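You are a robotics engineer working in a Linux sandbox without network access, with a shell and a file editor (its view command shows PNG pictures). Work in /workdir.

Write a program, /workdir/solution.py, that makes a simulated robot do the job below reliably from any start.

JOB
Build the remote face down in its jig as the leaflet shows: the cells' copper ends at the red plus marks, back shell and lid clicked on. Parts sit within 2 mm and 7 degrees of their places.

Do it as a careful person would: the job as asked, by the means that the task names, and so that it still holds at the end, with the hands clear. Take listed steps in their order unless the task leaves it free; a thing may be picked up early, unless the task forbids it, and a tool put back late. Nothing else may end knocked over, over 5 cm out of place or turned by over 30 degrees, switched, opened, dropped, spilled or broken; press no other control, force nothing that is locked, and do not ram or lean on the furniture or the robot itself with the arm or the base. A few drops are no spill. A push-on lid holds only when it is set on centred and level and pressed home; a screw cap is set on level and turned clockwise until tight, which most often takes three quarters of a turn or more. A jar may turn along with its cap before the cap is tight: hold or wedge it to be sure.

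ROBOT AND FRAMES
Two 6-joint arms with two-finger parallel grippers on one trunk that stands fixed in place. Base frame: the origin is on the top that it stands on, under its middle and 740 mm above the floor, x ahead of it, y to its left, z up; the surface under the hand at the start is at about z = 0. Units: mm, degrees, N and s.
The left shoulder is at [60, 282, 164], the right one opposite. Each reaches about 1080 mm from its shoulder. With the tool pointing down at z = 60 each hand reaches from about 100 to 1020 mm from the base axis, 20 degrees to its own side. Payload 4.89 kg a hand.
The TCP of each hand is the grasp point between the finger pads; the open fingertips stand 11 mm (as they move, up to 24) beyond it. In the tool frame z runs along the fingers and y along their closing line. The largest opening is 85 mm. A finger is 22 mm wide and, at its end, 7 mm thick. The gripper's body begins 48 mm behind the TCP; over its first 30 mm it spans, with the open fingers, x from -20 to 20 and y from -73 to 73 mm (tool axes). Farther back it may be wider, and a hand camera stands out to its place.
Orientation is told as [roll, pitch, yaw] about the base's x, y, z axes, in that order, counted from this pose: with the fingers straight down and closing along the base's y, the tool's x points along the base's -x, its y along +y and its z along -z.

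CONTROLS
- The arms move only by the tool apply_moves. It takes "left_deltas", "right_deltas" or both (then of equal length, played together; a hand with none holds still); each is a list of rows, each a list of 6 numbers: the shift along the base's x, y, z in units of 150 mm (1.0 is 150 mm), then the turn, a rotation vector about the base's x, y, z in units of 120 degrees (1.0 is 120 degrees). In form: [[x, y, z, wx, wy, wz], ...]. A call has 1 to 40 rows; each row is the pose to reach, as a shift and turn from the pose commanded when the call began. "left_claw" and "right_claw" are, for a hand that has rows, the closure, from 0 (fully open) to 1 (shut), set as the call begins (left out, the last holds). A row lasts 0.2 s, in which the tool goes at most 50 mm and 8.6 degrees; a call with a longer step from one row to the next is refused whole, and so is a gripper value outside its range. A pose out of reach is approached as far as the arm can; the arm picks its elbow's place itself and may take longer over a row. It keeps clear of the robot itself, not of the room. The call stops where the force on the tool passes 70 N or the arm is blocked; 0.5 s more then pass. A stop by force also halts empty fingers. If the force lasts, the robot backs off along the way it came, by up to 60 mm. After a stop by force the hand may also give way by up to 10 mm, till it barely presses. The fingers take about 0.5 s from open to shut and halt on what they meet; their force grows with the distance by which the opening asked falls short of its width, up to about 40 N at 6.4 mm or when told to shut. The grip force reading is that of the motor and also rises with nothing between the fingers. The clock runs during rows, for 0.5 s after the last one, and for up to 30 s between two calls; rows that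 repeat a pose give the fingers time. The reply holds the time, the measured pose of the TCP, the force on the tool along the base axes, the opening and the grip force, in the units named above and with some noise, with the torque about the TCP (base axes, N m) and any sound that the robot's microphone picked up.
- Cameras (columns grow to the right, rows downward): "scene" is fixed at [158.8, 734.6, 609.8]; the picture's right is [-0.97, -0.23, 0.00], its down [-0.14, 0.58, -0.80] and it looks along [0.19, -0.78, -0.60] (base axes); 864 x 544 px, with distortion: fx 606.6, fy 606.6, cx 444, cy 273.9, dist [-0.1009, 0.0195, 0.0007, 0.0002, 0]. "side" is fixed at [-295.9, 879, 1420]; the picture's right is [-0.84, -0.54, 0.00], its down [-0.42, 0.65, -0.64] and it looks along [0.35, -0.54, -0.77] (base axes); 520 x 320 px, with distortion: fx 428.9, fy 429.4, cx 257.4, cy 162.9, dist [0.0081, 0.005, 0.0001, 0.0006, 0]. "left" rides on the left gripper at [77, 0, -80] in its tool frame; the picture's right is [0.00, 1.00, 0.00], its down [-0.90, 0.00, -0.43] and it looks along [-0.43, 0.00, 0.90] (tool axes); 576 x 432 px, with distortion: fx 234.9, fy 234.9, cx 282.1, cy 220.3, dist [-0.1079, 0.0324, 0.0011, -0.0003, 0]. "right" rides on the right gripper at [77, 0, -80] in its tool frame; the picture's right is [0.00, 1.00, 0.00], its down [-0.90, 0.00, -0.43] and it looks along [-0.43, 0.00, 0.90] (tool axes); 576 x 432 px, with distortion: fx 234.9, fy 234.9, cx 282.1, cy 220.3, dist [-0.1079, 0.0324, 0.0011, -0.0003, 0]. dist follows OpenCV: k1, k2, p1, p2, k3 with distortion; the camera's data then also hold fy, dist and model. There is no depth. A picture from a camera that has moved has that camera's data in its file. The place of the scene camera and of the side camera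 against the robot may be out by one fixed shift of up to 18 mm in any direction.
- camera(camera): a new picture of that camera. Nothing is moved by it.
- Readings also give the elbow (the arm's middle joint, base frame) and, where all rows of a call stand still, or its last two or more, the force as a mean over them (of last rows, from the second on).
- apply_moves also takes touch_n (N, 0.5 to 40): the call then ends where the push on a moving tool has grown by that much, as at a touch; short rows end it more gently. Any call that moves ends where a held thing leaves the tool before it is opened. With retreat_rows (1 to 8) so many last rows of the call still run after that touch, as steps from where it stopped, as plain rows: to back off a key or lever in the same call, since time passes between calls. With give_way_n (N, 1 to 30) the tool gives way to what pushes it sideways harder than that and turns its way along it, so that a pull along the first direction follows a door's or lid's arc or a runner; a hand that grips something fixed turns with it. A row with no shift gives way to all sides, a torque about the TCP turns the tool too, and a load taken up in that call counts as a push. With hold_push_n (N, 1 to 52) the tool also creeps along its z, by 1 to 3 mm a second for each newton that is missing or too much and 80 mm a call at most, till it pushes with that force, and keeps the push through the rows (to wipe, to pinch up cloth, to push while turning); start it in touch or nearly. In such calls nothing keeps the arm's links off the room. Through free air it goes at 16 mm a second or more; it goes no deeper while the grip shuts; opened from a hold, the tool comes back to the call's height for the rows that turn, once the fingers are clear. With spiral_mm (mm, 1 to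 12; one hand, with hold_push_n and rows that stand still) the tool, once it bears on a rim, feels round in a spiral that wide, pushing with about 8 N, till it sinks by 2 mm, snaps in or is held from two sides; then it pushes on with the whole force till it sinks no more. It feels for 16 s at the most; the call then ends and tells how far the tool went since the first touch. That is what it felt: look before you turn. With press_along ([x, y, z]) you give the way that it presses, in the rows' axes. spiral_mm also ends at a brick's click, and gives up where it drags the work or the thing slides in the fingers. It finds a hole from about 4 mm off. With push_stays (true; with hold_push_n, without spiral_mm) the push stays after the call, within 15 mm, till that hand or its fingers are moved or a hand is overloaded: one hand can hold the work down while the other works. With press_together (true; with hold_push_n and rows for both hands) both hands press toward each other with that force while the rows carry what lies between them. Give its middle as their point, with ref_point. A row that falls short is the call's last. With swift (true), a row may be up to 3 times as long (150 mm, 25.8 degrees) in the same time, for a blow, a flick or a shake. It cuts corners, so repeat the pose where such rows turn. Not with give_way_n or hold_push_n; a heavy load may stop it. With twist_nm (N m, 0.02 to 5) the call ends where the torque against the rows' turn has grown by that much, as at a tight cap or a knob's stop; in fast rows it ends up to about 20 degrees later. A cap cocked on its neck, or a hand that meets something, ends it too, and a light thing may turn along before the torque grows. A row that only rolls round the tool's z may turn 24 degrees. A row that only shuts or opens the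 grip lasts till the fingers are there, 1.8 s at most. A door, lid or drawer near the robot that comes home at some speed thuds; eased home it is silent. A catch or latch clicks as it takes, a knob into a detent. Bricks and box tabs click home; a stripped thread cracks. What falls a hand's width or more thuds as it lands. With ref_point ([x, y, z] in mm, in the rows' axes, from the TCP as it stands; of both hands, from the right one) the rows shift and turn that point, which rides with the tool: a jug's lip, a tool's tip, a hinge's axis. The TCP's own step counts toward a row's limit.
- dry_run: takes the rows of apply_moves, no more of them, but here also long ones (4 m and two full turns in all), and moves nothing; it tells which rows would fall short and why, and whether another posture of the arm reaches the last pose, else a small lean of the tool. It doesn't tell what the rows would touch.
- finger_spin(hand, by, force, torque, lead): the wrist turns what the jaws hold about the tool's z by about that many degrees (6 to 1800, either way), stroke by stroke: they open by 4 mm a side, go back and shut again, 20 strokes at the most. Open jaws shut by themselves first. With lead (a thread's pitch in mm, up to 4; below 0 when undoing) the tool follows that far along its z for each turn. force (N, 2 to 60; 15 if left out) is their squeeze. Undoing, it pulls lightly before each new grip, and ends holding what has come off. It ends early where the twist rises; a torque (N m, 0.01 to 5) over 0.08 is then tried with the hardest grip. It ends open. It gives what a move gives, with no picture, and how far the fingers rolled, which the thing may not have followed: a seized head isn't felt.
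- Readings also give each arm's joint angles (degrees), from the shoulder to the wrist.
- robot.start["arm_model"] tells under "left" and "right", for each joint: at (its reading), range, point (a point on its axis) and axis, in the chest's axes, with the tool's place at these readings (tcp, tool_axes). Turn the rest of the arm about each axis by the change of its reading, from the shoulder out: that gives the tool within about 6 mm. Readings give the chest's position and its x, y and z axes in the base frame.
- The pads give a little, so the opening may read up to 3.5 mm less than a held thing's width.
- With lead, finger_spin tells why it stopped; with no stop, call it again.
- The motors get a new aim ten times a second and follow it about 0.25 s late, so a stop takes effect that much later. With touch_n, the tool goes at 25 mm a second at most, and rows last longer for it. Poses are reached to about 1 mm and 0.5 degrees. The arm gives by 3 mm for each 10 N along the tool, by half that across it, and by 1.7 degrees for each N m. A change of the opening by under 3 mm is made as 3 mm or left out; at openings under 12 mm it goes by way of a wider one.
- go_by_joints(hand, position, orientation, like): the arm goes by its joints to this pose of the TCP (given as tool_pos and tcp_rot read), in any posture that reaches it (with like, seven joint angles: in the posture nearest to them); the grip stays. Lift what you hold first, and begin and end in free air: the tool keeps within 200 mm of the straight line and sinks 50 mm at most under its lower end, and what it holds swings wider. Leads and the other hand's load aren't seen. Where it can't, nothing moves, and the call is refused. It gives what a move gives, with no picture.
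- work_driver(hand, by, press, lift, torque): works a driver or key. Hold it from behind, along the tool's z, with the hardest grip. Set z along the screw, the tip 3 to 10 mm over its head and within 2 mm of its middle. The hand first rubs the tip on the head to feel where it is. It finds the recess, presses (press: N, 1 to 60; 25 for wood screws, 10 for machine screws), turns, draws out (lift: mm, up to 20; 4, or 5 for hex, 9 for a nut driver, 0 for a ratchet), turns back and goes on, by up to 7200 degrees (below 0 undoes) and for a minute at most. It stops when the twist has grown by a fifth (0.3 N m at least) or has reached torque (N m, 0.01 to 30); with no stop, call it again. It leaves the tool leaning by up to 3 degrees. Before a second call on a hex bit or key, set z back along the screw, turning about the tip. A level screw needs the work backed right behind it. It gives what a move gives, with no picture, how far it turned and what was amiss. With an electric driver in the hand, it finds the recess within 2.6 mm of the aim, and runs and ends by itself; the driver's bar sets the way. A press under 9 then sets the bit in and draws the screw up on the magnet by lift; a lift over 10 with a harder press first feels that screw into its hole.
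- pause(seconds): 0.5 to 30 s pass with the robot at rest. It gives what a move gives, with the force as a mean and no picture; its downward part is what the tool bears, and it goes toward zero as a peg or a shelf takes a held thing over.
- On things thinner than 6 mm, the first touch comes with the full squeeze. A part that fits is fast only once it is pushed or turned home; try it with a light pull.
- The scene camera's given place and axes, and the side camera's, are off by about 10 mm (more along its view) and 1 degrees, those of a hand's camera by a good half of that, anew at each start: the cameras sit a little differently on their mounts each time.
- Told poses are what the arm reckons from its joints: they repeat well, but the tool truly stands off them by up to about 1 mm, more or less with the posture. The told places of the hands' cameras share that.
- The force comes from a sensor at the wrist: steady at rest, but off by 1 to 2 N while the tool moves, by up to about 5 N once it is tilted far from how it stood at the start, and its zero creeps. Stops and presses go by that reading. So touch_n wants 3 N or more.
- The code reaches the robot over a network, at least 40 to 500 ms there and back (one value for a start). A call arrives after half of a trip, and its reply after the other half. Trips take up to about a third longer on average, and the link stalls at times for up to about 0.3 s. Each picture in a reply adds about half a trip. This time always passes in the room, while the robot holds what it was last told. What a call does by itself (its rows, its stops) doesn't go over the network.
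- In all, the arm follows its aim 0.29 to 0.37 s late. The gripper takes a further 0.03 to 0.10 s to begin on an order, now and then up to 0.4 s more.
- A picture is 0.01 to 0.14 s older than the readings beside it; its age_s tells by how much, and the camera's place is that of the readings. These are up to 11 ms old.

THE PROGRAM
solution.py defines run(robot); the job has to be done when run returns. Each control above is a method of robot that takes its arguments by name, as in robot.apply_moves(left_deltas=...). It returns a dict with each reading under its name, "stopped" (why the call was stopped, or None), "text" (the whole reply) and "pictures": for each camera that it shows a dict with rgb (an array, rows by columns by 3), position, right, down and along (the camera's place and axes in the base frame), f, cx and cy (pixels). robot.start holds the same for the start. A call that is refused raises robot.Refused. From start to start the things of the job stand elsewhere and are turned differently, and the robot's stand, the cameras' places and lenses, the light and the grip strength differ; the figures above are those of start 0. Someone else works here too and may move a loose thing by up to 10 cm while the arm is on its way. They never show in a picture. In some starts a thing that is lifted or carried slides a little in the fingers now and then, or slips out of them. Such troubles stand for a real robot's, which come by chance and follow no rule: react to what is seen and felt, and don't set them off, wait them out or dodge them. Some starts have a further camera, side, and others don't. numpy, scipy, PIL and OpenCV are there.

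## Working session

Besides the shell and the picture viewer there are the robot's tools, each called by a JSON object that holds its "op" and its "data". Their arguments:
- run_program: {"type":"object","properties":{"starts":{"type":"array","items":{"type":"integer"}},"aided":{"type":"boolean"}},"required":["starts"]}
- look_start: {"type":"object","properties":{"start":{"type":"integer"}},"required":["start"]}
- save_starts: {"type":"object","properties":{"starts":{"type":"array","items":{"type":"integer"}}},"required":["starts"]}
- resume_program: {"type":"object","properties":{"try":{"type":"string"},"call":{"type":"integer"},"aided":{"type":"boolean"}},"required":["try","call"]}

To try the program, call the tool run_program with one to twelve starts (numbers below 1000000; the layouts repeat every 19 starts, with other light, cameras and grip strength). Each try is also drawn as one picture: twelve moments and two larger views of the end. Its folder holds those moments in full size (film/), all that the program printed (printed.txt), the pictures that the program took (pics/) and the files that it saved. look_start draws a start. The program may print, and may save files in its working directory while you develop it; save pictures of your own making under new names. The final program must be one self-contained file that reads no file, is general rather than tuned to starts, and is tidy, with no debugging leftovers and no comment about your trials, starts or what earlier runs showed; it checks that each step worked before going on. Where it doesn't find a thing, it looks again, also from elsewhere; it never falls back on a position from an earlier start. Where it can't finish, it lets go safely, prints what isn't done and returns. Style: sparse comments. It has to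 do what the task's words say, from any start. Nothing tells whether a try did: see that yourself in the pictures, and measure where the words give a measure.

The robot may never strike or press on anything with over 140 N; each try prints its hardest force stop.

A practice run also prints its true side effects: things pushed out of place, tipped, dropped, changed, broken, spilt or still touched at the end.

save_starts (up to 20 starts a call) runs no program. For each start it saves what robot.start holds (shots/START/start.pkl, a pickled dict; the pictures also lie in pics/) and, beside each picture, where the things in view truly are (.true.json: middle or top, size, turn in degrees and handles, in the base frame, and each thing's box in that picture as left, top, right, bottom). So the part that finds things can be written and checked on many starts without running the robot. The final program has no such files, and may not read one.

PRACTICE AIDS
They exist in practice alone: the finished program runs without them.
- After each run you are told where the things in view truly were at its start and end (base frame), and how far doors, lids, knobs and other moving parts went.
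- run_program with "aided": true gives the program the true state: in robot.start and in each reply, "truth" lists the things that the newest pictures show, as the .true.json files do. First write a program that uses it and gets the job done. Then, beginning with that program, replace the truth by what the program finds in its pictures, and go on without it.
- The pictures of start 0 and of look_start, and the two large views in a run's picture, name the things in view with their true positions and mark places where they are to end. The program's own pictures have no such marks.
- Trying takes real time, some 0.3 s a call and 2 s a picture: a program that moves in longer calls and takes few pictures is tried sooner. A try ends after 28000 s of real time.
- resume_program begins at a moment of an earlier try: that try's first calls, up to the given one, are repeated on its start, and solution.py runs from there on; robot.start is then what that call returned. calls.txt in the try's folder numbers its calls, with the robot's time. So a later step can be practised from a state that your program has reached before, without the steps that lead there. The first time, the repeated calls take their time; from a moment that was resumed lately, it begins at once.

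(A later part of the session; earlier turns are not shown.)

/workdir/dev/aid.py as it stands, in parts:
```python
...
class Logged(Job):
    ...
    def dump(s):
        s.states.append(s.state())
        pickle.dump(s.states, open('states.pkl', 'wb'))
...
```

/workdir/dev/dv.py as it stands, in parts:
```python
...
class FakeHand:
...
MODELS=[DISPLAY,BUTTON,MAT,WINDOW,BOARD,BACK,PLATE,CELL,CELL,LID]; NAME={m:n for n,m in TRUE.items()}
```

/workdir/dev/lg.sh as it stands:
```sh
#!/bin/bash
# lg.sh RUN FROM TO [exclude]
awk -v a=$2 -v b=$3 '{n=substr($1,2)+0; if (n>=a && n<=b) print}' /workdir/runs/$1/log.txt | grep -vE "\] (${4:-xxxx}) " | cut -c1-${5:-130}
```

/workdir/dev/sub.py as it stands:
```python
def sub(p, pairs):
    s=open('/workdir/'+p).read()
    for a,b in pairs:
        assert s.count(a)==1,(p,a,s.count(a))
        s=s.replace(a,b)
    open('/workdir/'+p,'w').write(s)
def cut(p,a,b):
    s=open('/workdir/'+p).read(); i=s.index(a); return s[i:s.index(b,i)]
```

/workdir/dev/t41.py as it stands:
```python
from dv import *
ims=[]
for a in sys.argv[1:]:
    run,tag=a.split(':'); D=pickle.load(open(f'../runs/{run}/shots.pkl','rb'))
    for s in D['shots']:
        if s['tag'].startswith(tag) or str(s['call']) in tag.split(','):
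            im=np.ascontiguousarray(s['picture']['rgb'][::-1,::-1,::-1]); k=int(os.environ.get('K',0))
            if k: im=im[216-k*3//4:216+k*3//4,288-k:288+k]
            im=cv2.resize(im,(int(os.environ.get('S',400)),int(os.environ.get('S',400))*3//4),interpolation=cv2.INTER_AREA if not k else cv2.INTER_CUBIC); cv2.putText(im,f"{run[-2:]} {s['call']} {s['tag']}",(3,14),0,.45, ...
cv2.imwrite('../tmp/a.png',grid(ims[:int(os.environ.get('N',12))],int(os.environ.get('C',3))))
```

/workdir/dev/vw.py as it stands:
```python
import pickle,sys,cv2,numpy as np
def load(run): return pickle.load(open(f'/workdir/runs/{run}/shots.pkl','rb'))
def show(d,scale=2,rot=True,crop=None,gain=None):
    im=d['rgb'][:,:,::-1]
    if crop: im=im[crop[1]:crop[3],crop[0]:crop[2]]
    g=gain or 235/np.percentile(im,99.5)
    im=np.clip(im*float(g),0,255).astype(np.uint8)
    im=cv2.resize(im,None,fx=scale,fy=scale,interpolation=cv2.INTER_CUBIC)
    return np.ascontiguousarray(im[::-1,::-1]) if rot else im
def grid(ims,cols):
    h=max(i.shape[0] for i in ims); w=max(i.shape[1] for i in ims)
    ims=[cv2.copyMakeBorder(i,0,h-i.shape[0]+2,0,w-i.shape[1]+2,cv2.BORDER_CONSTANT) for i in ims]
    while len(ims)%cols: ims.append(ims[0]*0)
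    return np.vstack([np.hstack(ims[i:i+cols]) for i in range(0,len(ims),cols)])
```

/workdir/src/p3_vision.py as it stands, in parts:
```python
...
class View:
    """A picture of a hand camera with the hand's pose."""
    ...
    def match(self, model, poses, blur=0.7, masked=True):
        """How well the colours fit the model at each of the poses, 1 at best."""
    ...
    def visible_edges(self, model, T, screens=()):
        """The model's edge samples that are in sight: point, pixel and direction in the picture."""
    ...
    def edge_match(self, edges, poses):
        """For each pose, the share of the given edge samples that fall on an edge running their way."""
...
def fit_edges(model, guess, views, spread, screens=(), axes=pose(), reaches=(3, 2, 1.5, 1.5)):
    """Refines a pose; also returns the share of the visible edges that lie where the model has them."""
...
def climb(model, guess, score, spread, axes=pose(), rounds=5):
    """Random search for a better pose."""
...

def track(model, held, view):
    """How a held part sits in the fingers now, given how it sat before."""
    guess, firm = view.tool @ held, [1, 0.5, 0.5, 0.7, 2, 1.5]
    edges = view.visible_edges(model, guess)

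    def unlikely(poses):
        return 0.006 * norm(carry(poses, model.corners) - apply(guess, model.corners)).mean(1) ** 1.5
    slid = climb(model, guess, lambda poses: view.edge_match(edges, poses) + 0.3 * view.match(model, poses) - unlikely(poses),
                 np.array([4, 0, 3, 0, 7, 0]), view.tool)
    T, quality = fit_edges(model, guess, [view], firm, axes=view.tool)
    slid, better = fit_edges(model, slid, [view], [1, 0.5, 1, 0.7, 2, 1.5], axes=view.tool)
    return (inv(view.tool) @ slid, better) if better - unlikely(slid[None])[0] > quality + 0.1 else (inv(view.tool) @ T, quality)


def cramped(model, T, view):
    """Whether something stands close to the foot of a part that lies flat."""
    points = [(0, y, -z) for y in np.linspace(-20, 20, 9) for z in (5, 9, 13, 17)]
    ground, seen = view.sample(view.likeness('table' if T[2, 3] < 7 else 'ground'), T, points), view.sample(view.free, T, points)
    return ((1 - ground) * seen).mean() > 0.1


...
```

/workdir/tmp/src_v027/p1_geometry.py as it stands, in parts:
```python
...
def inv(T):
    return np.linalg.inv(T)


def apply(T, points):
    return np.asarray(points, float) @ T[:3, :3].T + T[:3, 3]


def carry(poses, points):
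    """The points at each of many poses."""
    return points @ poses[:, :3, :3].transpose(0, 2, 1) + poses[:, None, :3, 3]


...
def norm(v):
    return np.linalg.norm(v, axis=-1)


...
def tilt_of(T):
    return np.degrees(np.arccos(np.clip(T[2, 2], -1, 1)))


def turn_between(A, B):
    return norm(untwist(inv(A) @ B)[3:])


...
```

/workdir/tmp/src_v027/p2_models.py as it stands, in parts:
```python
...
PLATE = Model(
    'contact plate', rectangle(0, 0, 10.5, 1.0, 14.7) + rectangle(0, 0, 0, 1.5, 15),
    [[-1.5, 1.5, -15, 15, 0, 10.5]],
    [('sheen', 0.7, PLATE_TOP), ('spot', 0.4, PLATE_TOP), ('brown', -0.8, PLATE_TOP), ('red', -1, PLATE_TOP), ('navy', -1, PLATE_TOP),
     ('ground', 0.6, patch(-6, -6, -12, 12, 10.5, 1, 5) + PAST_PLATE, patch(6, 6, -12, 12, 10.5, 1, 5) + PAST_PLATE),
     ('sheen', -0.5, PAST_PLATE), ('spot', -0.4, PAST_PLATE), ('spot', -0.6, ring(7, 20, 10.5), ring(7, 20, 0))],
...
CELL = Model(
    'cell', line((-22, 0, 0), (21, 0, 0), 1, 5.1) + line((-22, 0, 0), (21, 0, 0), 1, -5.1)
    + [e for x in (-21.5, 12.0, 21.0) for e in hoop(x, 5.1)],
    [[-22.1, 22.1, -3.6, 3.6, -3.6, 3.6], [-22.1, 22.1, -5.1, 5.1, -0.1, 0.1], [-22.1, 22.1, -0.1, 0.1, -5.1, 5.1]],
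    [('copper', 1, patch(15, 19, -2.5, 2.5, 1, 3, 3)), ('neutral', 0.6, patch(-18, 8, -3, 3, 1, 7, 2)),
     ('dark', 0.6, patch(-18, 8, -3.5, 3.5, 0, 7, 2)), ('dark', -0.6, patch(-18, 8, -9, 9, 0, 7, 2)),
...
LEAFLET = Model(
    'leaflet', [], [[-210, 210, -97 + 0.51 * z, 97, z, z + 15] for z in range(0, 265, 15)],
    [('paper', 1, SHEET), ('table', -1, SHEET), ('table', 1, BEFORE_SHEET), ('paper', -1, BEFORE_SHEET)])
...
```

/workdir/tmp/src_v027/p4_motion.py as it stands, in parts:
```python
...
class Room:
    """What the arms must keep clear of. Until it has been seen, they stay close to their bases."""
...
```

```bash
cd /workdir/dev; cat dv.py | head -40; python - <<'E'
from dv import *
D=pickle.load(open('../runs/030_start105/shots.pkl','rb'))
for s in D['shots']:
    t=[t for t in s['truth'] if t['name']=='contact plate']
    if s['load'] is not None and t: print(s['call'],s['tag'],t[0]['centre'],t[0]['tilt'],np.round(apply(s['tool']@s['load'],PLATE.middle),1))
E
N=2 S=600 C=2 K=80 python t41.py 030_start105:249,251
```

```text
"""offline helpers on top of src"""
import sys,pickle,os
sys.path.insert(0,'/workdir/dev')
for f in ('p1_geometry','p2_models','p3_vision','p4_motion'):
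    exec(compile(open(f'/workdir/src/{f}.py').read(),f,'exec'))
from vw import grid
np.set_printoptions(precision=2,suppress=True,linewidth=170)
class FakeHand:
    def __init__(s,name,mount=None): s.name=name; s.mount=NOMINAL_MOUNT.copy() if mount is None else mount
def oldview(s,hands):
    h=hands[s['cam']]; r=s['read']; ro,pi,ya=r[s['cam']+'_tcp_rot']
    h.tool=pose(*r[s['cam']+'_tool_pos'],ya,pi,ro)@DOWN; h.opening=r[s['cam']+'_gripper_width']
    v=View(s,h); v.tag=s['tag']; return v
def overlay(v,items,half=None,size=420,label='',centre=None,edges=True):
    m,T=items[0]; c=v.project(apply(T,m.middle if centre is None else centre))
    if half is None: half=int(np.abs(v.project(apply(T,m.corners))-c).max()*1.15+8)
    k=size/(2*half); M=np.array([[k,0,size/2-k*c[0]],[0,k,size*.4-k*c[1]]])
    im=cv2.warpAffine(v.rgb[:,:,::-1],M,(size,int(size*.8)),flags=cv2.INTER_CUBIC)
    im=np.clip(im*235/max(np.percentile(im,99.5),40),0,255).astype(np.uint8).copy()
    for m,T in items if edges else ():
        if not len(m.edges): continue
        f=v.find_edges(m,T,1.5)
        for q,w in zip(v.project(apply(T,f[0])),f[3]):
            x,y=np.round(q*k+M[:,2]).astype(int); cv2.circle(im,(x,y),1,(0,255,255) if w>.3 else (255,0,255),-1)
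    im=np.ascontiguousarray(im[::-1,::-1]); cv2.putText(im,label,(3,14),0,0.45,(255,255,255),2);cv2.putText(im,label,(3,14),0,0.45,(0,0,0),1)
    return im
def desc(T):
    e=Rotation.from_matrix(T[:3,:3]).as_euler('xyz',degrees=True); return f'{T[0,3]:.2f} {T[1,3]:.2f} {T[2,3]:.2f} r{e[0]:.1f} p{e[1]:.1f} y{e[2]:.1f}'
def loadrun(run):
    D=pickle.load(open(f'/workdir/runs/{run}/shots.pkl','rb')); H={n:FakeHand(n,m) for n,m in D['mounts'].items()}; V=[]
    for s in D['shots']:
        h=H[s['name']]; h.tool=s['tool']; h.opening=s['opening']; v=View(s['picture'],h); v.tag=s['tag']; v.s=s; v.step=s['step']; V.append(v)
    room=Room([np.array([60,420.]),np.array([60,-420.])]); K={}
    if 'state' in D:
        r=D['state']['room']; room.left,room.right,room.front=r[:3]; room.leaflet=np.array(r[3]); room.leaflet_boxes=LEAFLET.boxes
    else:
        for s in D['shots'][::-1]:
            for t in s.get('truth',[]): K[t['name']]=t
        j=K['front shell']['centre']; room.right,room.front,room.leaflet=j[1]-610,j[0]+472,pose(*K['leaflet']['centre'][:2],0,K['leaflet']['yaw'])
        room.left=j[1]+600; room.leaflet_boxes=LEAFLET.boxes
249 lifted [432.0, 90.0, 39.0] 4 [432.6  89.8  39.3]
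251 over [278.0, 24.0, 39.0] 4 [278.3  23.6  38.4]
```

View /workdir/tmp/a.png

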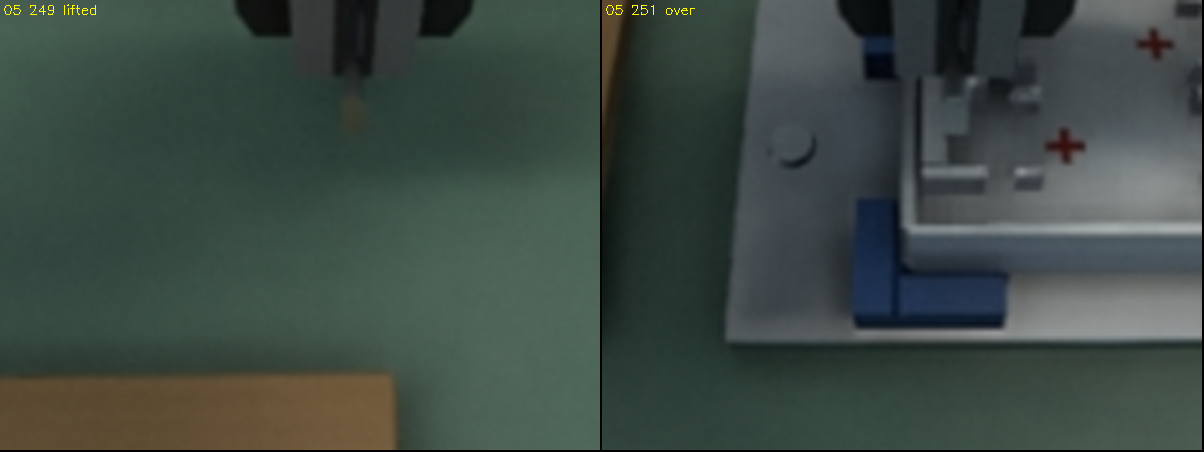

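```bash
cd /workdir/dev; sed -n 40,60p dv.py; cat > t43.py <<'E'
"""in-hand tracker against truth; caches the cases"""
from dv import *
import glob,warnings; warnings.simplefilter('ignore')
if not os.path.exists('../tmp/held'): os.makedirs('../tmp/held')
for f in sorted(glob.glob('../runs/0[1-9]*/shots.pkl')):
    run=f.split('/')[2]
    if run<'017' or os.path.exists(f'../tmp/held/{run}.pkl'): continue
    D=pickle.load(open(f,'rb'))
    if 'state' not in D: continue
    S=[s for s in D['shots'] if s['load'] is not None and s['tag'] in ('lifted','over','offered') and s['truth']]
    pickle.dump(dict(shots=S,mounts=D['mounts'],state=D['state']),open(f'../tmp/held/{run}.pkl','wb'))
def one(f):
    run=os.path.basename(f)[:-4]; D=pickle.load(open(f,'rb')); out=[]
    room=Room([np.array([60,420.]),np.array([60,-420.])]); r=D['state']['room']; room.left,room.right,room.front=r[:3]; room.leaflet=np.array(r[3]); room.leaflet_boxes=LEAFLET.boxes
    for s in D['shots']:
        M=MODELS[s['step']]; k=s['step']
        if len(sys.argv)>1 and not eval(sys.argv[1]): continue
        T0=s['tool']@s['load']; c=[t for t in s['truth'] if t['name']==NAME[M]]
        if not c: continue
        t=min(c,key=lambda t:norm(apply(T0,M.middle)-t['centre']))
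        if norm(apply(T0,M.middle)-t['centre'])>18: continue
        h=FakeHand(s['name'],D['mounts'][s['name']]); h.room=room; h.tool,h.opening=s['tool'],s['opening']
        now,q=track(M,s['load'],View(s['picture'],h)); T1=s['tool']@now
        e=lambda T:np.r_[(apply(T,M.middle)-t['centre'])@s['tool'][:3,:3],0 if M is CELL else tilt_of(T)-t['tilt']]
        out.append((M.name,run,s['call'],s['tag'],e(T0),e(T1),q,turn_between(T0,T1)))
    return out
if __name__=='__main__':
    import multiprocessing as mp; cv2.setNumThreads(1)
    R=sorted([r for o in mp.Pool(2).map(one,sorted(glob.glob('../tmp/held/*.pkl')),1) for r in o],key=lambda r:r[:3])
    big=lambda e:norm(e[:3])>2.2 or abs(e[3])>5
    for n,run,call,tag,a,b,q,turn in R:
        if big(b) or big(a) and os.environ.get('ALL'): print(n[:8],run[1:3]+'_'+run[9:],call,tag[:4],np.round(a,1),'->',np.round(b,1),f'q{q:.2f} turn{turn:.0f}')
    for n in sorted({r[0] for r in R}):
        X=[r for r in R if r[0]==n]; print(n,len(X),'off before',sum(big(r[4]) for r in X),'after',sum(big(r[5]) for r in X),'rms',np.sqrt(np.mean([r[4]**2 for r in X if not big(r[4])],0)).round(2),np.sqrt(np.mean([r[5]**2 for r in X if not big(r[4]) and not big(r[5])],0)).round(2))
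E
time ALL=1 python t43.py
```

```text
        room.left=j[1]+600; room.leaflet_boxes=LEAFLET.boxes
    for h in H.values(): h.room=room
    return V,D
TRUE={'display':DISPLAY,'orange power button':BUTTON,'key mat':MAT,'red window':WINDOW,'circuit board':BOARD,'back shell':BACK,'contact plate':PLATE,'small black cell':CELL,'battery lid':LID}
def truth(v,name): return [t for t in v.s.get('truth',[]) if name in t['name']]

MODELS=[DISPLAY,BUTTON,MAT,WINDOW,BOARD,BACK,PLATE,CELL,CELL,LID]; NAME={m:n for n,m in TRUE.items()}
back she 17_25 233 over [-0.2 -0.1 -3.9  0.2] -> [-0.3 -0.2  0.5  0.2] q0.78 turn0
back she 20_29 409 over [ 0.4  0.2 -2.8 -0.8] -> [ 0.4  0.2  0.1 -0.7] q0.70 turn0
back she 26_80 190 over [-0.3  0.7 -5.2  0.2] -> [-0.3  0.8  0.1  0.1] q0.66 turn0
battery  20_36 714 lift [  -0.2   -0.3    6.5 -172.7] -> [   0.2    0.2    6.5 -171.2] q0.32 turn2
battery  20_36 716 over [   1.2    0.8    5.4 -171.7] -> [   1.4    0.7    5.  -171.4] q0.43 turn1
battery  20_36 721 over [   1.8    0.4    5.8 -174.6] -> [   2.2    0.4    5.3 -171.6] q0.45 turn4
battery  20_36 726 over [   1.3    0.2    5.6 -171.8] -> [   1.6    0.2    5.3 -171.1] q0.44 turn1
battery  20_36 731 over [   1.4   -0.3    5.  -171.9] -> [   1.4   -0.3    5.  -171.3] q0.44 turn1
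battery  20_36 736 over [   1.7    0.6    5.1 -170.7] -> [   1.7    0.6    5.1 -170.5] q0.45 turn0
battery  20_36 769 lift [   1.6   -0.1    4.3 -171.5] -> [   1.4   -0.2    4.7 -170.7] q0.21 turn1
battery  20_36 771 over [   3.2    0.1    5.3 -174.6] -> [   3.2   -0.1    4.8 -174.3] q0.45 turn1
battery  20_36 776 over [   3.1   -0.1    4.7 -174.7] -> [   3.4   -0.1    4.3 -174.4] q0.44 turn1
battery  20_36 781 over [   3.7    0.     4.6 -174.6] -> [   4.    -0.1    4.2 -174.5] q0.43 turn1
battery  20_36 786 over [   4.9   -0.     3.6 -174.8] -> [   4.9   -0.1    3.4 -174.3] q0.44 turn1
battery  20_36 791 over [   4.3   -0.1    3.5 -176.7] -> [   4.7    0.     3.5 -175. ] q0.46 turn2
battery  20_36 821 lift [  -0.2   -0.2    2.2 -180. ] -> [  -0.8   -0.2    2.7 -178.2] q0.31 turn2
battery  20_36 823 over [  -1.     0.     2.9 -178.6] -> [   5.     0.     4.4 -174.2] q0.58 turn5
battery  20_36 828 over [  -0.5   -0.     2.6 -178.7] -> [   4.9   -0.5    4.4 -173.7] q0.54 turn5
battery  20_36 833 over [  -0.6   -0.2    3.8 -178.6] -> [  -0.9   -0.3    3.8 -178.5] q0.35 turn1
battery  20_36 838 over [  -1.     0.3    3.2 -177.7] -> [   3.4   -0.5    6.2 -174.4] q0.63 turn4
battery  20_36 843 over [  -1.2    0.     3.  -177.8] -> [  -1.3    0.2    3.1 -177.9] q0.37 turn0
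battery  20_36 889 lift [   0.4    1.3    6.8 -172.6] -> [  -0.4    1.8    7.2 -172.6] q0.25 turn1
battery  20_36 891 over [   0.7    1.7    7.9 -177.7] -> [   1.     2.     7.3 -177.4] q0.45 turn1
battery  20_36 896 over [   0.8    1.5    8.  -177.7] -> [   0.8    1.4    8.  -177.7] q0.43 turn0
battery  20_36 901 over [   1.1    1.3    7.7 -177.9] -> [   0.9    1.2    7.7 -177.7] q0.43 turn1
battery  20_36 906 over [   1.4    0.9    7.5 -177.8] -> [   1.2    1.     7.6 -177.8] q0.45 turn0
battery  20_36 911 over [   1.6    1.3    8.4 -177.8] -> [   1.4    1.3    8.5 -177.6] q0.43 turn0
battery  20_36 955 lift [   2.2   -0.5    3.9 -170.8] -> [   1.7   -0.1    4.5 -170.1] q0.29 turn2
battery  20_36 957 over [   1.5   -0.1    4.5 -169.6] -> [   1.3   -0.1    4.6 -169.4] q0.46 turn1
battery  20_36 962 over [   2.2    0.2    4.6 -170.7] -> [   2.1    0.2    4.7 -170.5] q0.44 turn1
battery  20_36 967 over [   1.8    0.7    5.1 -174.8] -> [   2.3    0.6    5.3 -173.2] q0.35 turn2
battery  20_36 972 over [   2.7   -0.5    4.9 -173.8] -> [   3.4   -0.5    4.7 -173.2] q0.41 turn1
battery  20_36 977 over [   3.2   -0.1    4.9 -173.5] -> [   3.6   -0.     5.  -172.9] q0.43 turn1
battery  20_36 1029 lift [   2.    -0.2    3.8 -171.1] -> [   1.8   -0.6    4.4 -170.5] q0.25 turn1
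battery  20_36 1031 over [   1.4   -0.6    5.4 -169.8] -> [   1.4   -0.7    5.2 -169.4] q0.39 turn1
battery  20_36 1036 over [   2.    -0.6    4.6 -173.8] -> [   2.5   -0.8    4.2 -171.5] q0.45 turn3
battery  20_36 1041 over [   1.5   -0.2    5.3 -172.4] -> [   2.2   -0.4    4.7 -171.1] q0.42 turn2
battery  20_36 1046 over [   3.    -0.3    3.6 -170.9] -> [   3.6   -0.4    3.1 -170.4] q0.43 turn1
battery  20_36 1051 over [   2.7   -0.6    3.7 -172.7] -> [   2.9   -0.5    3.6 -171.4] q0.36 turn2
battery  20_36 1101 lift [   0.7   -0.2    6.4 -170. ] -> [   0.9   -0.3    6.8 -170.9] q0.33 turn2
battery  20_36 1104 over [   1.4   -0.4    6.1 -170.8] -> [   1.3   -0.2    6.2 -170.8] q0.39 turn0
battery  20_36 1109 over [   0.9    0.5    6.2 -170.7] -> [   1.     0.6    6.  -170.5] q0.39 turn0
battery  20_36 1114 over [   0.7    0.5    6.4 -170.8] -> [   0.4    0.5    6.5 -170.8] q0.38 turn0
battery  20_36 1119 over [   1.3    0.1    6.5 -169.5] -> [   1.1   -0.     6.6 -169.5] q0.41 turn0
battery  20_36 1124 over [   1.3    0.5    6.3 -170.9] -> [   1.     0.5    6.4 -170.8] q0.38 turn0
battery  20_36 1162 lift [   2.9   -0.3    4.3 -171. ] -> [   2.6   -0.4    4.7 -170.4] q0.38 turn1
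battery  20_36 1165 over [   2.4    0.3    4.4 -170.8] -> [   2.3    0.3    4.5 -170.8] q0.43 turn1
battery  20_36 1170 over [   2.4   -0.1    4.2 -172.8] -> [   2.4   -0.1    4.3 -170.8] q0.46 turn2
battery  20_36 1175 over [   1.5    0.2    5.5 -173.7] -> [   1.7    0.2    5.4 -171.7] q0.43 turn3
battery  20_36 1180 over [   2.5    0.2    5.2 -171.6] -> [   2.6    0.2    5.2 -171.7] q0.45 turn0
battery  20_36 1185 over [   2.7    0.2    4.7 -171.6] -> [   2.8    0.2    4.6 -171.2] q0.43 turn0
battery  23_49 453 lift [  -0.1    1.1    2.6 -179.9] -> [   0.1    1.3    3.  -179.7] q0.43 turn1
battery  23_49 455 over [   0.3    0.7    2.6 -179.8] -> [   0.2    0.7    2.6 -179.5] q0.54 turn1
battery  23_49 460 over [  -0.6    0.7    3.3 -178.6] -> [  -0.7    0.7    3.4 -178.6] q0.55 turn0
battery  23_49 465 over [  -0.6    0.5    3.  -176.8] -> [  -0.6    0.5    3.4 -176.7] q0.46 turn0
battery  23_49 470 over [  -0.3    0.3    4.2 -176.9] -> [  -0.4    0.3    4.1 -177. ] q0.49 turn0
battery  23_49 475 over [  -0.4    0.1    4.2 -176.7] -> [  -0.3    0.1    4.2 -176.6] q0.47 turn0
battery  26_94 308 over [-0.8 -0.7  1.1 -7.7] -> [-0.6 -0.5  0.5 -0. ] q0.75 turn8
battery  26_94 313 over [-1.1 -0.1  2.3 -5.5] -> [-0.7 -0.1  1.2  0.2] q0.67 turn7
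cell 22_55 344 over [-0.7  0.6  1.8  0. ] -> [-1.3  0.5  1.9  0. ] q0.73 turn0
contact  17_20 220 offe [ -1.6   0.4   0.1 -90.8] -> [ -1.3   0.    0.1 -89.5] q0.47 turn1
contact  17_20 233 lift [  0.8   0.7  -0.1 -86. ] -> [  0.8   0.6  -0.1 -86.1] q0.44 turn1
contact  17_20 235 over [   0.6    0.1    0.8 -175.6] -> [   0.8    0.2    0.9 -175.1] q0.61 turn1
contact  17_24 236 lift [-0.7  0.3  0.  -6. ] -> [-0.9  0.1 -0.  -5.4] q0.50 turn1
contact  20_30 408 lift [ 0.3 -0.4  0.4  0. ] -> [-1.  -0.5 -0.1  6. ] q0.70 turn6
contact  20_30 410 offe [-1.  -0.   0.1  5.9] -> [-0.5 -0.   0.9 11.8] q0.65 turn6
contact  20_36 380 offe [-2.3 -0.1 -0.2  0.6] -> [-1.7 -0.2 -0.1  2. ] q0.71 turn1
contact  20_36 395 over [ 1.2 -0.6 -2.1 -2.6] -> [ 1.2 -0.6 -2.1 -2.4] q0.58 turn0
contact  26_85 309 over [ 0.1  0.5  0.  -1.8] -> [-3.   0.4 -2.7  0.6] q0.57 turn3
contact  26_85 314 over [-2.9 -0.1 -2.7 -1.9] -> [-3.   0.  -2.7 -1.8] q0.54 turn1
contact  26_85 319 over [-3.4  0.1 -2.5 -1.7] -> [-3.7  0.1 -2.6 -1.7] q0.49 turn0
contact  26_85 324 over [-3.8 -0.4 -2.7 -1.9] -> [-3.7 -0.4 -2.8 -1.5] q0.51 turn0
contact  26_94 217 lift [-2.4 -0.8  4.3 -3.6] -> [-2.4  0.1  4.3 -3.7] q0.63 turn1
contact  26_94 219 over [-2.   0.6  4.9 -4.9] -> [-1.5  0.7  5.  -4.6] q0.68 turn1
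contact  27_105 218 lift [-1.2  0.3  2.3  4.3] -> [-2.   0.3  2.2  3.7] q0.69 turn1
contact  27_105 220 over [-1.7  0.4  1.7 -4. ] -> [-1.7  0.4  1.7 -3.2] q0.45 turn1
contact  27_111 227 over [ 0.5 -0.9 -0.2 -5.8] -> [ 0.4 -0.5 -0.3 -5.8] q0.51 turn1
contact  27_98 235 over [ 0.8 -0.8  0.5 -3.9] -> [-3.5 -0.8 -2.6  3.2] q0.57 turn7
contact  30_105 251 over [-0.3 -0.4  0.6 -3.8] -> [-5.1 -0.6 -4.4 13.6] q0.57 turn18
power bu 20_31 169 lift [   0.1    0.2    3.9 -180. ] -> [  -0.1   -0.1    4.2 -179.9] q0.56 turn0
power bu 20_31 171 over [  -0.8   -0.6    3.8 -178.9] -> [  -0.7   -0.6    3.9 -178.9] q0.54 turn0
power bu 20_36 109 lift [-0.1  1.1  0.3  0.3] -> [-1.4  0.6  0.6  8.6] q0.81 turn9
power bu 23_49 219 lift [ 1.2  0.  -0.3 -9.3] -> [  1.1  -0.2  -0.2 -10.1] q0.62 turn1
power bu 23_57 132 lift [-1.   0.6 -0.7 -5.5] -> [-1.  -0.1 -0.7 -5.9] q0.52 turn1
power bu 23_58 129 lift [  1.8   0.9   1.3 -18.5] -> [  1.3   0.8   1.3 -18.4] q0.55 turn0
power bu 23_58 131 over [  0.6   0.4   1.7 -18.7] -> [  0.6   0.6   1.8 -17.7] q0.67 turn2
red wind 17_23 201 lift [ -0.9  -0.1   1.2 -79.8] -> [ -2.2  -0.4  -1.1 -66.4] q0.49 turn13
red wind 17_23 203 over [ -2.9  -0.1  -1.5 -66.7] -> [ -2.9  -0.1  -1.5 -66.5] q0.49 turn0
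red wind 17_23 208 over [ -3.2  -0.4  -1.2 -66. ] -> [ -3.   -0.2  -1.1 -65.8] q0.37 turn1
red wind 17_23 213 over [ -2.2  -0.1  -0.9 -65.7] -> [ -1.9  -0.   -0.8 -65.6] q0.43 turn0
red wind 17_23 218 over [ -1.7   0.   -0.9 -66.8] -> [ -1.9  -0.   -0.9 -66.4] q0.38 turn1
red wind 17_23 223 over [ -2.3  -0.7  -0.5 -66.9] -> [ -2.6  -0.7  -0.5 -66.6] q0.36 turn0
red wind 17_23 231 over [ -3.1  -0.3  -1.4 -66.9] -> [ -3.3   0.   -1.4 -66.5] q0.46 turn1
red wind 17_23 236 over [ -2.4  -0.7  -1.1 -66.7] -> [ -2.1  -1.   -1.  -66.1] q0.49 turn1
red wind 17_23 241 over [ -2.5  -0.2  -1.3 -66.7] -> [ -2.5   0.2  -1.2 -66.8] q0.43 turn1
red wind 17_23 246 over [ -2.2  -0.2  -1.  -66.7] -> [ -2.4  -0.4  -1.  -66.3] q0.36 turn1
red wind 17_23 251 over [ -2.1  -0.1  -0.9 -67.9] -> [ -1.8  -0.1  -0.8 -67.6] q0.38 turn1
red wind 17_23 259 over [ -2.4   0.5  -0.8 -67.7] -> [ -2.3   0.7  -0.7 -67.5] q0.39 turn1
red wind 17_23 264 over [ -2.2  -0.1  -0.8 -66.8] -> [ -2.9  -0.3  -0.9 -66.9] q0.55 turn0
red wind 17_23 269 over [ -2.8   0.1  -0.6 -67.6] -> [ -3.1   0.2  -0.7 -67. ] q0.42 turn1
red wind 17_23 274 over [ -2.9   0.2  -1.4 -66.8] -> [ -3.1   0.   -1.5 -66.7] q0.44 turn0
red wind 17_23 279 over [ -3.2  -0.1  -0.9 -66.6] -> [ -2.8  -0.2  -0.9 -66.6] q0.47 turn0
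red wind 17_23 287 over [ -3.2  -0.   -2.5 -66.8] -> [ -3.3  -0.3  -2.5 -66.9] q0.51 turn0
red wind 17_23 292 over [ -3.1  -0.8  -2.6 -66.8] -> [ -2.9  -0.6  -2.5 -66.7] q0.46 turn1
red wind 17_23 297 over [ -3.3  -0.5  -2.2 -67.9] -> [ -3.7  -0.5  -2.3 -67.7] q0.45 turn0
red wind 17_23 302 over [ -3.2  -0.   -2.3 -66.8] -> [ -3.2   0.   -2.3 -66.8] q0.46 turn0
red wind 17_23 307 over [ -3.5  -0.6  -2.8 -67. ] -> [ -4.   -0.7  -2.9 -66.6] q0.45 turn1
red wind 17_23 315 over [ -4.8  -0.4  -2.6 -66.9] -> [ -4.8  -0.3  -2.6 -66.8] q0.53 turn0
red wind 17_23 320 over [ -4.2   0.3  -2.3 -66.9] -> [ -4.    0.2  -2.3 -66.7] q0.53 turn0
red wind 17_23 325 over [ -4.5   0.4  -2.2 -66.7] -> [ -4.5   0.4  -2.2 -66.3] q0.52 turn0
red wind 17_23 330 over [ -3.5   0.1  -2.4 -66.9] -> [ -4.4   0.   -2.5 -66.4] q0.54 turn1
red wind 17_23 335 over [ -4.9  -0.2  -2.5 -65.9] -> [ -5.   -0.2  -2.5 -65.8] q0.52 turn0
red wind 17_23 343 over [ -4.9  -0.2  -2.8 -65.8] -> [ -5.3  -0.2  -2.9 -65.6] q0.47 turn0
red wind 17_23 348 over [ -5.1   0.3  -2.6 -65.8] -> [ -5.5   0.2  -2.6 -65.7] q0.48 turn0
red wind 17_23 353 over [ -5.4   0.2  -2.5 -65.7] -> [ -5.3   0.1  -2.4 -65.5] q0.55 turn0
red wind 17_23 358 over [ -5.2  -0.3  -2.5 -65.8] -> [ -6.   -0.2  -2.6 -65.4] q0.44 turn1
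red wind 17_23 363 over [ -6.2  -0.3  -3.1 -65.7] -> [ -6.3  -0.4  -3.1 -65.5] q0.47 turn0
red wind 17_25 167 offe [ -0.1   1.    0.2 -90.1] -> [ -0.1   0.9   0.2 -91.5] q0.69 turn1
red wind 17_25 180 lift [  0.4   0.5  -1.5 -92.5] -> [  1.    0.2  -1.4 -92.4] q0.64 turn1
red wind 17_25 182 over [   0.7   -0.2   -1.1 -176.8] -> [   0.3   -0.3   -1.2 -176.4] q0.68 turn1
red wind 17_29 169 offe [  0.4   0.3   0.7 -88.9] -> [  0.3   0.3   1.  -89. ] q0.72 turn1
red wind 17_29 182 lift [ -0.1   0.4   0.1 -88.3] -> [  0.2   0.    0.2 -88.1] q0.53 turn0
red wind 17_29 184 over [   0.6   -0.5   -0.1 -178.6] -> [   0.6   -0.7   -0.1 -178.6] q0.46 turn1
red wind 20_30 231 offe [  0.4   0.4  -0.2 -90. ] -> [  0.3  -0.   -0.1 -92.7] q0.75 turn3
red wind 20_34 265 offe [ -0.3  -1.4  -0.  -89.3] -> [ -0.4  -1.5   0.1 -89.9] q0.82 turn1
red wind 20_34 280 offe [ -0.   -0.7   0.4 -89.3] -> [ -0.2  -0.8   0.6 -90.3] q0.84 turn1
red wind 20_34 295 offe [ -0.1  -0.7   0.8 -92.3] -> [ -0.2  -0.7   0.9 -93. ] q0.84 turn1
red wind 20_34 310 offe [ -0.7  -1.7   0.  -88. ] -> [ -0.7  -1.7   0.3 -86.1] q0.83 turn2
red wind 20_34 325 offe [ -1.4  -0.7   1.  -88.1] -> [ -1.5  -0.7   1.1 -88.7] q0.85 turn1
red wind 20_34 340 offe [ -1.4  -1.6   1.1 -90.7] -> [ -1.5  -1.6   1.2 -92.1] q0.85 turn1
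red wind 20_34 355 offe [ -0.7  -1.5   1.5 -93.1] -> [ -0.8  -1.5   1.6 -94. ] q0.86 turn1
red wind 20_34 370 offe [ -0.8  -1.4   1.7 -95.1] -> [ -0.9  -1.4   1.8 -95.6] q0.85 turn0
red wind 20_34 385 offe [ -1.5  -1.3   1.9 -95.6] -> [ -1.5  -1.3   2.1 -95.2] q0.87 turn0
red wind 20_34 400 offe [ -1.6  -1.4   1.7 -95.2] -> [ -1.6  -1.4   1.8 -95. ] q0.86 turn0
red wind 20_34 415 offe [ -1.5  -1.5   2.1 -94.9] -> [ -1.5  -1.5   2.2 -95.4] q0.86 turn0
red wind 20_34 430 offe [ -2.   -1.4   1.3 -86.5] -> [ -2.   -1.4   2.  -78.8] q0.87 turn8
red wind 20_34 445 offe [ -2.   -1.2   2.2 -78.8] -> [ -2.1  -1.2   2.3 -79. ] q0.88 turn0
red wind 23_66 352 offe [ -0.2   0.1  -0.3 -90.8] -> [ -0.1   0.1  -0.3 -93.1] q0.68 turn2
red wind 23_66 365 lift [ -0.6  -0.7   1.2 -93.3] -> [ -0.6  -0.4   1.2 -93.4] q0.44 turn2
red wind 23_66 367 over [  -0.8    0.5    1.6 -178.6] -> [  -1.     0.5    1.6 -178.2] q0.46 turn0
red wind 26_88 141 offe [  0.1  -0.1   1.  -88.5] -> [ -0.1  -0.3   1.2 -89. ] q0.77 turn1
red wind 26_88 154 lift [ -0.9   0.5   1.2 -91.5] -> [ -0.9   0.4   1.2 -91.6] q0.65 turn1
red wind 26_88 157 over [   0.    -0.5    1.2 -178.7] -> [  -0.3   -0.6    1.2 -178.5] q0.64 turn1
back shell 90 off before 3 after 0 rms [0.41 0.44 0.56 0.9 ] [0.41 0.35 0.58 0.71]
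battery lid 120 off before 56 after 54 rms [0.51 0.55 0.68 0.41] [0.52 0.46 0.84 0.49]
cell 131 off before 0 after 1 rms [0.49 0.54 0.71 0.  ] [0.54 0.52 0.76 0.  ]
circuit board 76 off before 0 after 0 rms [0.72 0.49 0.66 0.43] [0.68 0.42 0.7  0.47]
contact plate 80 off before 15 after 18 rms [0.54 0.46 0.56 2.76] [0.57 0.48 0.56 2.57]
display 89 off before 0 after 0 rms [0.55 0.44 0.5  0.55] [0.63 0.43 0.55 0.69]
key mat 77 off before 0 after 0 rms [0.57 0.49 0.68 0.29] [0.67 0.38 0.89 0.37]
power button 90 off before 6 after 7 rms [0.5  0.48 0.75 0.97] [0.59 0.46 0.93 1.57]
red window 151 off before 57 after 57 rms [0.53 0.51 0.54 1.19] [0.64 0.53 0.54 1.31]
real	1m12.685s
user	2m9.342s
sys	0m5.732s
```

```bash
cd /workdir/dev; python - <<'E'
from sub import *
sub('src/p3_vision.py',[
('''    """How a held part sits in the fingers now, given how it sat before."""''','''    """How a held part sits in the fingers now, given how it sat before. It may have slid, but not upward."""'''),
('''        return 0.006 * norm(carry(poses, model.corners) - apply(guess, model.corners)).mean(1) ** 1.5
''','''        moved = carry(poses, model.corners) - apply(guess, model.corners)
        return 0.006 * norm(moved).mean(1) ** 1.5 + 0.15 * np.maximum(moved[..., 2].mean(1) - 0.5, 0)
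'''),
])
E
ALL=1 python t43.py "run[:11] not in ('020_start36','020_start34','017_start23','023_start49') and abs(s['tool'][2,2])>.75" | awk '!/-1[78][0-9]\.[0-9]\]/ && !/-[89][0-9]\.[0-9]\]/'
```

```text
back she 17_25 233 over [-0.2 -0.1 -3.9  0.2] -> [-0.3 -0.2  0.5  0.2] q0.78 turn0
back she 20_29 409 over [ 0.4  0.2 -2.8 -0.8] -> [ 0.4  0.2  0.1 -0.7] q0.70 turn0
back she 26_80 190 over [-0.3  0.7 -5.2  0.2] -> [-0.3  0.8  0.1  0.1] q0.66 turn0
battery  26_94 308 over [-0.8 -0.7  1.1 -7.7] -> [-0.6 -0.5  0.5 -0. ] q0.75 turn8
battery  26_94 313 over [-1.1 -0.1  2.3 -5.5] -> [ 0.4 -0.2  1.7 -2.9] q0.52 turn3
cell 22_55 344 over [-0.7  0.6  1.8  0. ] -> [-1.3  0.5  1.9  0. ] q0.73 turn0
contact  17_24 236 lift [-0.7  0.3  0.  -6. ] -> [-0.9  0.1 -0.  -5.4] q0.50 turn1
contact  20_30 408 lift [ 0.3 -0.4  0.4  0. ] -> [-1.2 -0.5  0.1  5.2] q0.74 turn5
contact  26_85 314 over [-2.9 -0.1 -2.7 -1.9] -> [-3.   0.  -2.7 -1.8] q0.54 turn1
contact  26_85 319 over [-3.4  0.1 -2.5 -1.7] -> [-3.7  0.1 -2.6 -1.7] q0.49 turn0
contact  26_85 324 over [-3.8 -0.4 -2.7 -1.9] -> [-3.7 -0.4 -2.8 -1.5] q0.51 turn0
contact  26_94 217 lift [-2.4 -0.8  4.3 -3.6] -> [-2.4  0.1  4.3 -3.7] q0.63 turn1
contact  26_94 219 over [-2.   0.6  4.9 -4.9] -> [-1.5  0.7  5.  -4.6] q0.68 turn1
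contact  27_105 218 lift [-1.2  0.3  2.3  4.3] -> [-2.   0.3  2.2  3.7] q0.69 turn1
contact  27_105 220 over [-1.7  0.4  1.7 -4. ] -> [-1.7  0.4  1.7 -3.2] q0.45 turn1
contact  27_111 227 over [ 0.5 -0.9 -0.2 -5.8] -> [ 0.4 -0.5 -0.3 -5.8] q0.51 turn1
power bu 23_57 132 lift [-1.   0.6 -0.7 -5.5] -> [-1.  -0.1 -0.7 -5.9] q0.52 turn1
power bu 23_58 129 lift [  1.8   0.9   1.3 -18.5] -> [  1.3   0.8   1.3 -18.4] q0.55 turn0
power bu 23_58 131 over [  0.6   0.4   1.7 -18.7] -> [  0.6   0.6   1.8 -17.7] q0.67 turn2
back shell 85 off before 3 after 0 rms [0.39 0.45 0.56 0.93] [0.37 0.35 0.6  0.72]
battery lid 62 off before 2 after 0 rms [0.49 0.55 0.7  0.42] [0.5  0.45 0.86 0.47]
cell 121 off before 0 after 1 rms [0.47 0.52 0.72 0.  ] [0.52 0.5  0.78 0.  ]
circuit board 71 off before 0 after 0 rms [0.71 0.49 0.66 0.37] [0.67 0.42 0.69 0.48]
contact plate 69 off before 10 after 11 rms [0.45 0.47 0.52 2.73] [0.48 0.5  0.5  2.57]
display 81 off before 0 after 0 rms [0.5  0.43 0.5  0.56] [0.59 0.4  0.56 0.7 ]
key mat 67 off before 0 after 0 rms [0.55 0.48 0.66 0.24] [0.66 0.39 0.88 0.36]
power button 77 off before 5 after 5 rms [0.5  0.49 0.75 1.  ] [0.58 0.47 0.95 1.59]
red window 74 off before 4 after 4 rms [0.47 0.46 0.55 1.24] [0.52 0.51 0.56 1.29]
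```

```bash
cd /workdir/dev; sed -i 's/moved\[..., 2\].mean(1) - 0.5, 0)/moved[..., 2].mean(1) - 1.2, 0)/' ../src/p3_vision.py
ALL=1 python t43.py "run[:11] not in ('020_start36','020_start34','017_start23','023_start49') and k in (6,9) and abs(s['tool'][2,2])>.75" | awk '!/-1[78][0-9]\.[0-9]\]/ && !/-[89][0-9]\.[0-9]\]/'; cd ..; dev/lg.sh 026_start94 205 226 "xxx" 150
```

```text
battery  26_94 308 over [-0.8 -0.7  1.1 -7.7] -> [-0.6 -0.5  0.5 -0. ] q0.75 turn8
battery  26_94 313 over [-1.1 -0.1  2.3 -5.5] -> [-0.7 -0.1  1.2  0.2] q0.67 turn7
contact  17_24 236 lift [-0.7  0.3  0.  -6. ] -> [-0.9  0.1 -0.  -5.4] q0.50 turn1
contact  20_30 408 lift [ 0.3 -0.4  0.4  0. ] -> [-1.  -0.5 -0.1  6. ] q0.70 turn6
contact  26_85 309 over [ 0.1  0.5  0.  -1.8] -> [-0.2  0.4 -0.9  7.3] q0.53 turn10
contact  26_85 314 over [-2.9 -0.1 -2.7 -1.9] -> [-3.   0.  -2.7 -1.8] q0.54 turn1
contact  26_85 319 over [-3.4  0.1 -2.5 -1.7] -> [-3.7  0.1 -2.6 -1.7] q0.49 turn0
contact  26_85 324 over [-3.8 -0.4 -2.7 -1.9] -> [-3.7 -0.4 -2.8 -1.5] q0.51 turn0
contact  26_94 217 lift [-2.4 -0.8  4.3 -3.6] -> [-2.4  0.1  4.3 -3.7] q0.63 turn1
contact  26_94 219 over [-2.   0.6  4.9 -4.9] -> [-1.5  0.7  5.  -4.6] q0.68 turn1
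contact  27_105 218 lift [-1.2  0.3  2.3  4.3] -> [-2.   0.3  2.2  3.7] q0.69 turn1
contact  27_105 220 over [-1.7  0.4  1.7 -4. ] -> [-1.7  0.4  1.7 -3.2] q0.45 turn1
contact  27_111 227 over [ 0.5 -0.9 -0.2 -5.8] -> [ 0.4 -0.5 -0.3 -5.8] q0.51 turn1
battery lid 62 off before 2 after 0 rms [0.49 0.55 0.7  0.42] [0.5  0.45 0.86 0.47]
contact plate 69 off before 10 after 12 rms [0.45 0.47 0.52 2.73] [0.49 0.5  0.51 2.58]
[205]   true pressed [228.0, 5.0, 23.0] -90.00 0
[205] pressed [-0.67  0.14 -0.41  0.74  0.55  0.13] 0.61
[205] == contact plate (wall 1157s, robot 348s)
[206] chose right 3 0.00 put
[209]   true aside [254.0, -110.0, 12.0] 38.00 8
[209] seen 1.30 <255.4 -110.1 4.6 r0.9 p-6.4 y41.2>
[209] part <255.4 -109.7 4.1 r7.6 p-6.8 y43.7> 1
[210] chose right 3 0.00 put
[212]   true hover [254.0, -110.0, 12.0] 38.00 8
[212] seen 1.29 <258.7 -111.9 -0.1 r1.7 p-5.3 y39.3>
[212] joint 1.36 1.49
[212] part <257.2 -110.5 2.2 r-1.9 p-6.1 y39.7> 2
[214] touched on the way down 1.82 2.26
[215] grip [-0.29  0.63 -1.75  0.07 -0.09 -0.01] 2.70 42.4 [ 0.7 -0.4  0. ]
[217] held [-0.05  0.84  0.01  0.03  0.11 -0.65] 0.63 2.70
[219] held [ 0.69 -0.    0.07 -0.26 -0.4  -1.27] 0.68 2.70
[219] jig [-0.6   0.03 -0.01  0.03 -0.02  0.24] 0.81
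[221] down 0.00 [ 0.81  0.28 -0.74 -0.23 -0.16 -0.36] [1.6 0.6 0.7]
[221] down 0.00 [ 0.81  0.28 -0.74 -0.23 -0.16 -0.36] [1.6 0.6 0.7]
[226] press 8 True -0.42 [ 0.5 -0.4  1.3]
```

```bash
cd /workdir/dev; python - <<'E'
from sub import *
old=cut('src/p3_vision.py','def track(','def cramped(')
sub('src/p3_vision.py',[(old,'''def track(model, held, view):
    """How a held part sits in the fingers now, given how it sat before. Of the plate too little shows to tell a slide."""
    guess = view.tool @ held
    edges = view.visible_edges(model, guess)

    def unlikely(poses):
        return 0.006 * norm(carry(poses, model.corners) - apply(guess, model.corners)).mean(1) ** 1.5
    T, quality = fit_edges(model, guess, [view], [1, 0.5, 0.5, 0.7, 2, 1.5], axes=view.tool)
    if model is not PLATE:
        slid = climb(model, guess, lambda poses: view.edge_match(edges, poses) + 0.3 * view.match(model, poses) - unlikely(poses),
                     np.array([4, 0, 3, 0, 7, 0]), view.tool)
        slid, better = fit_edges(model, slid, [view], [1, 0.5, 1, 0.7, 2, 1.5], axes=view.tool)
        if better - unlikely(slid[None])[0] > quality + 0.1:
            T, quality = slid, better
    return inv(view.tool) @ T, quality


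''')])
E
cd ..; ./build.sh dev/aid.py; timeout 500 python dev/mock.py 2 0.1 015_start9 | tail -5; cp -r src tmp/src_v031
```

```text
== display | == power button | == key mat | == red window | TROUBLE something is in the way of the fingers | TROUBLE force | TROUBLE force | == circuit board | == back shell | == contact plate | TROUBLE force | == cell | == cell | == battery lid | calls 221 17 s
```

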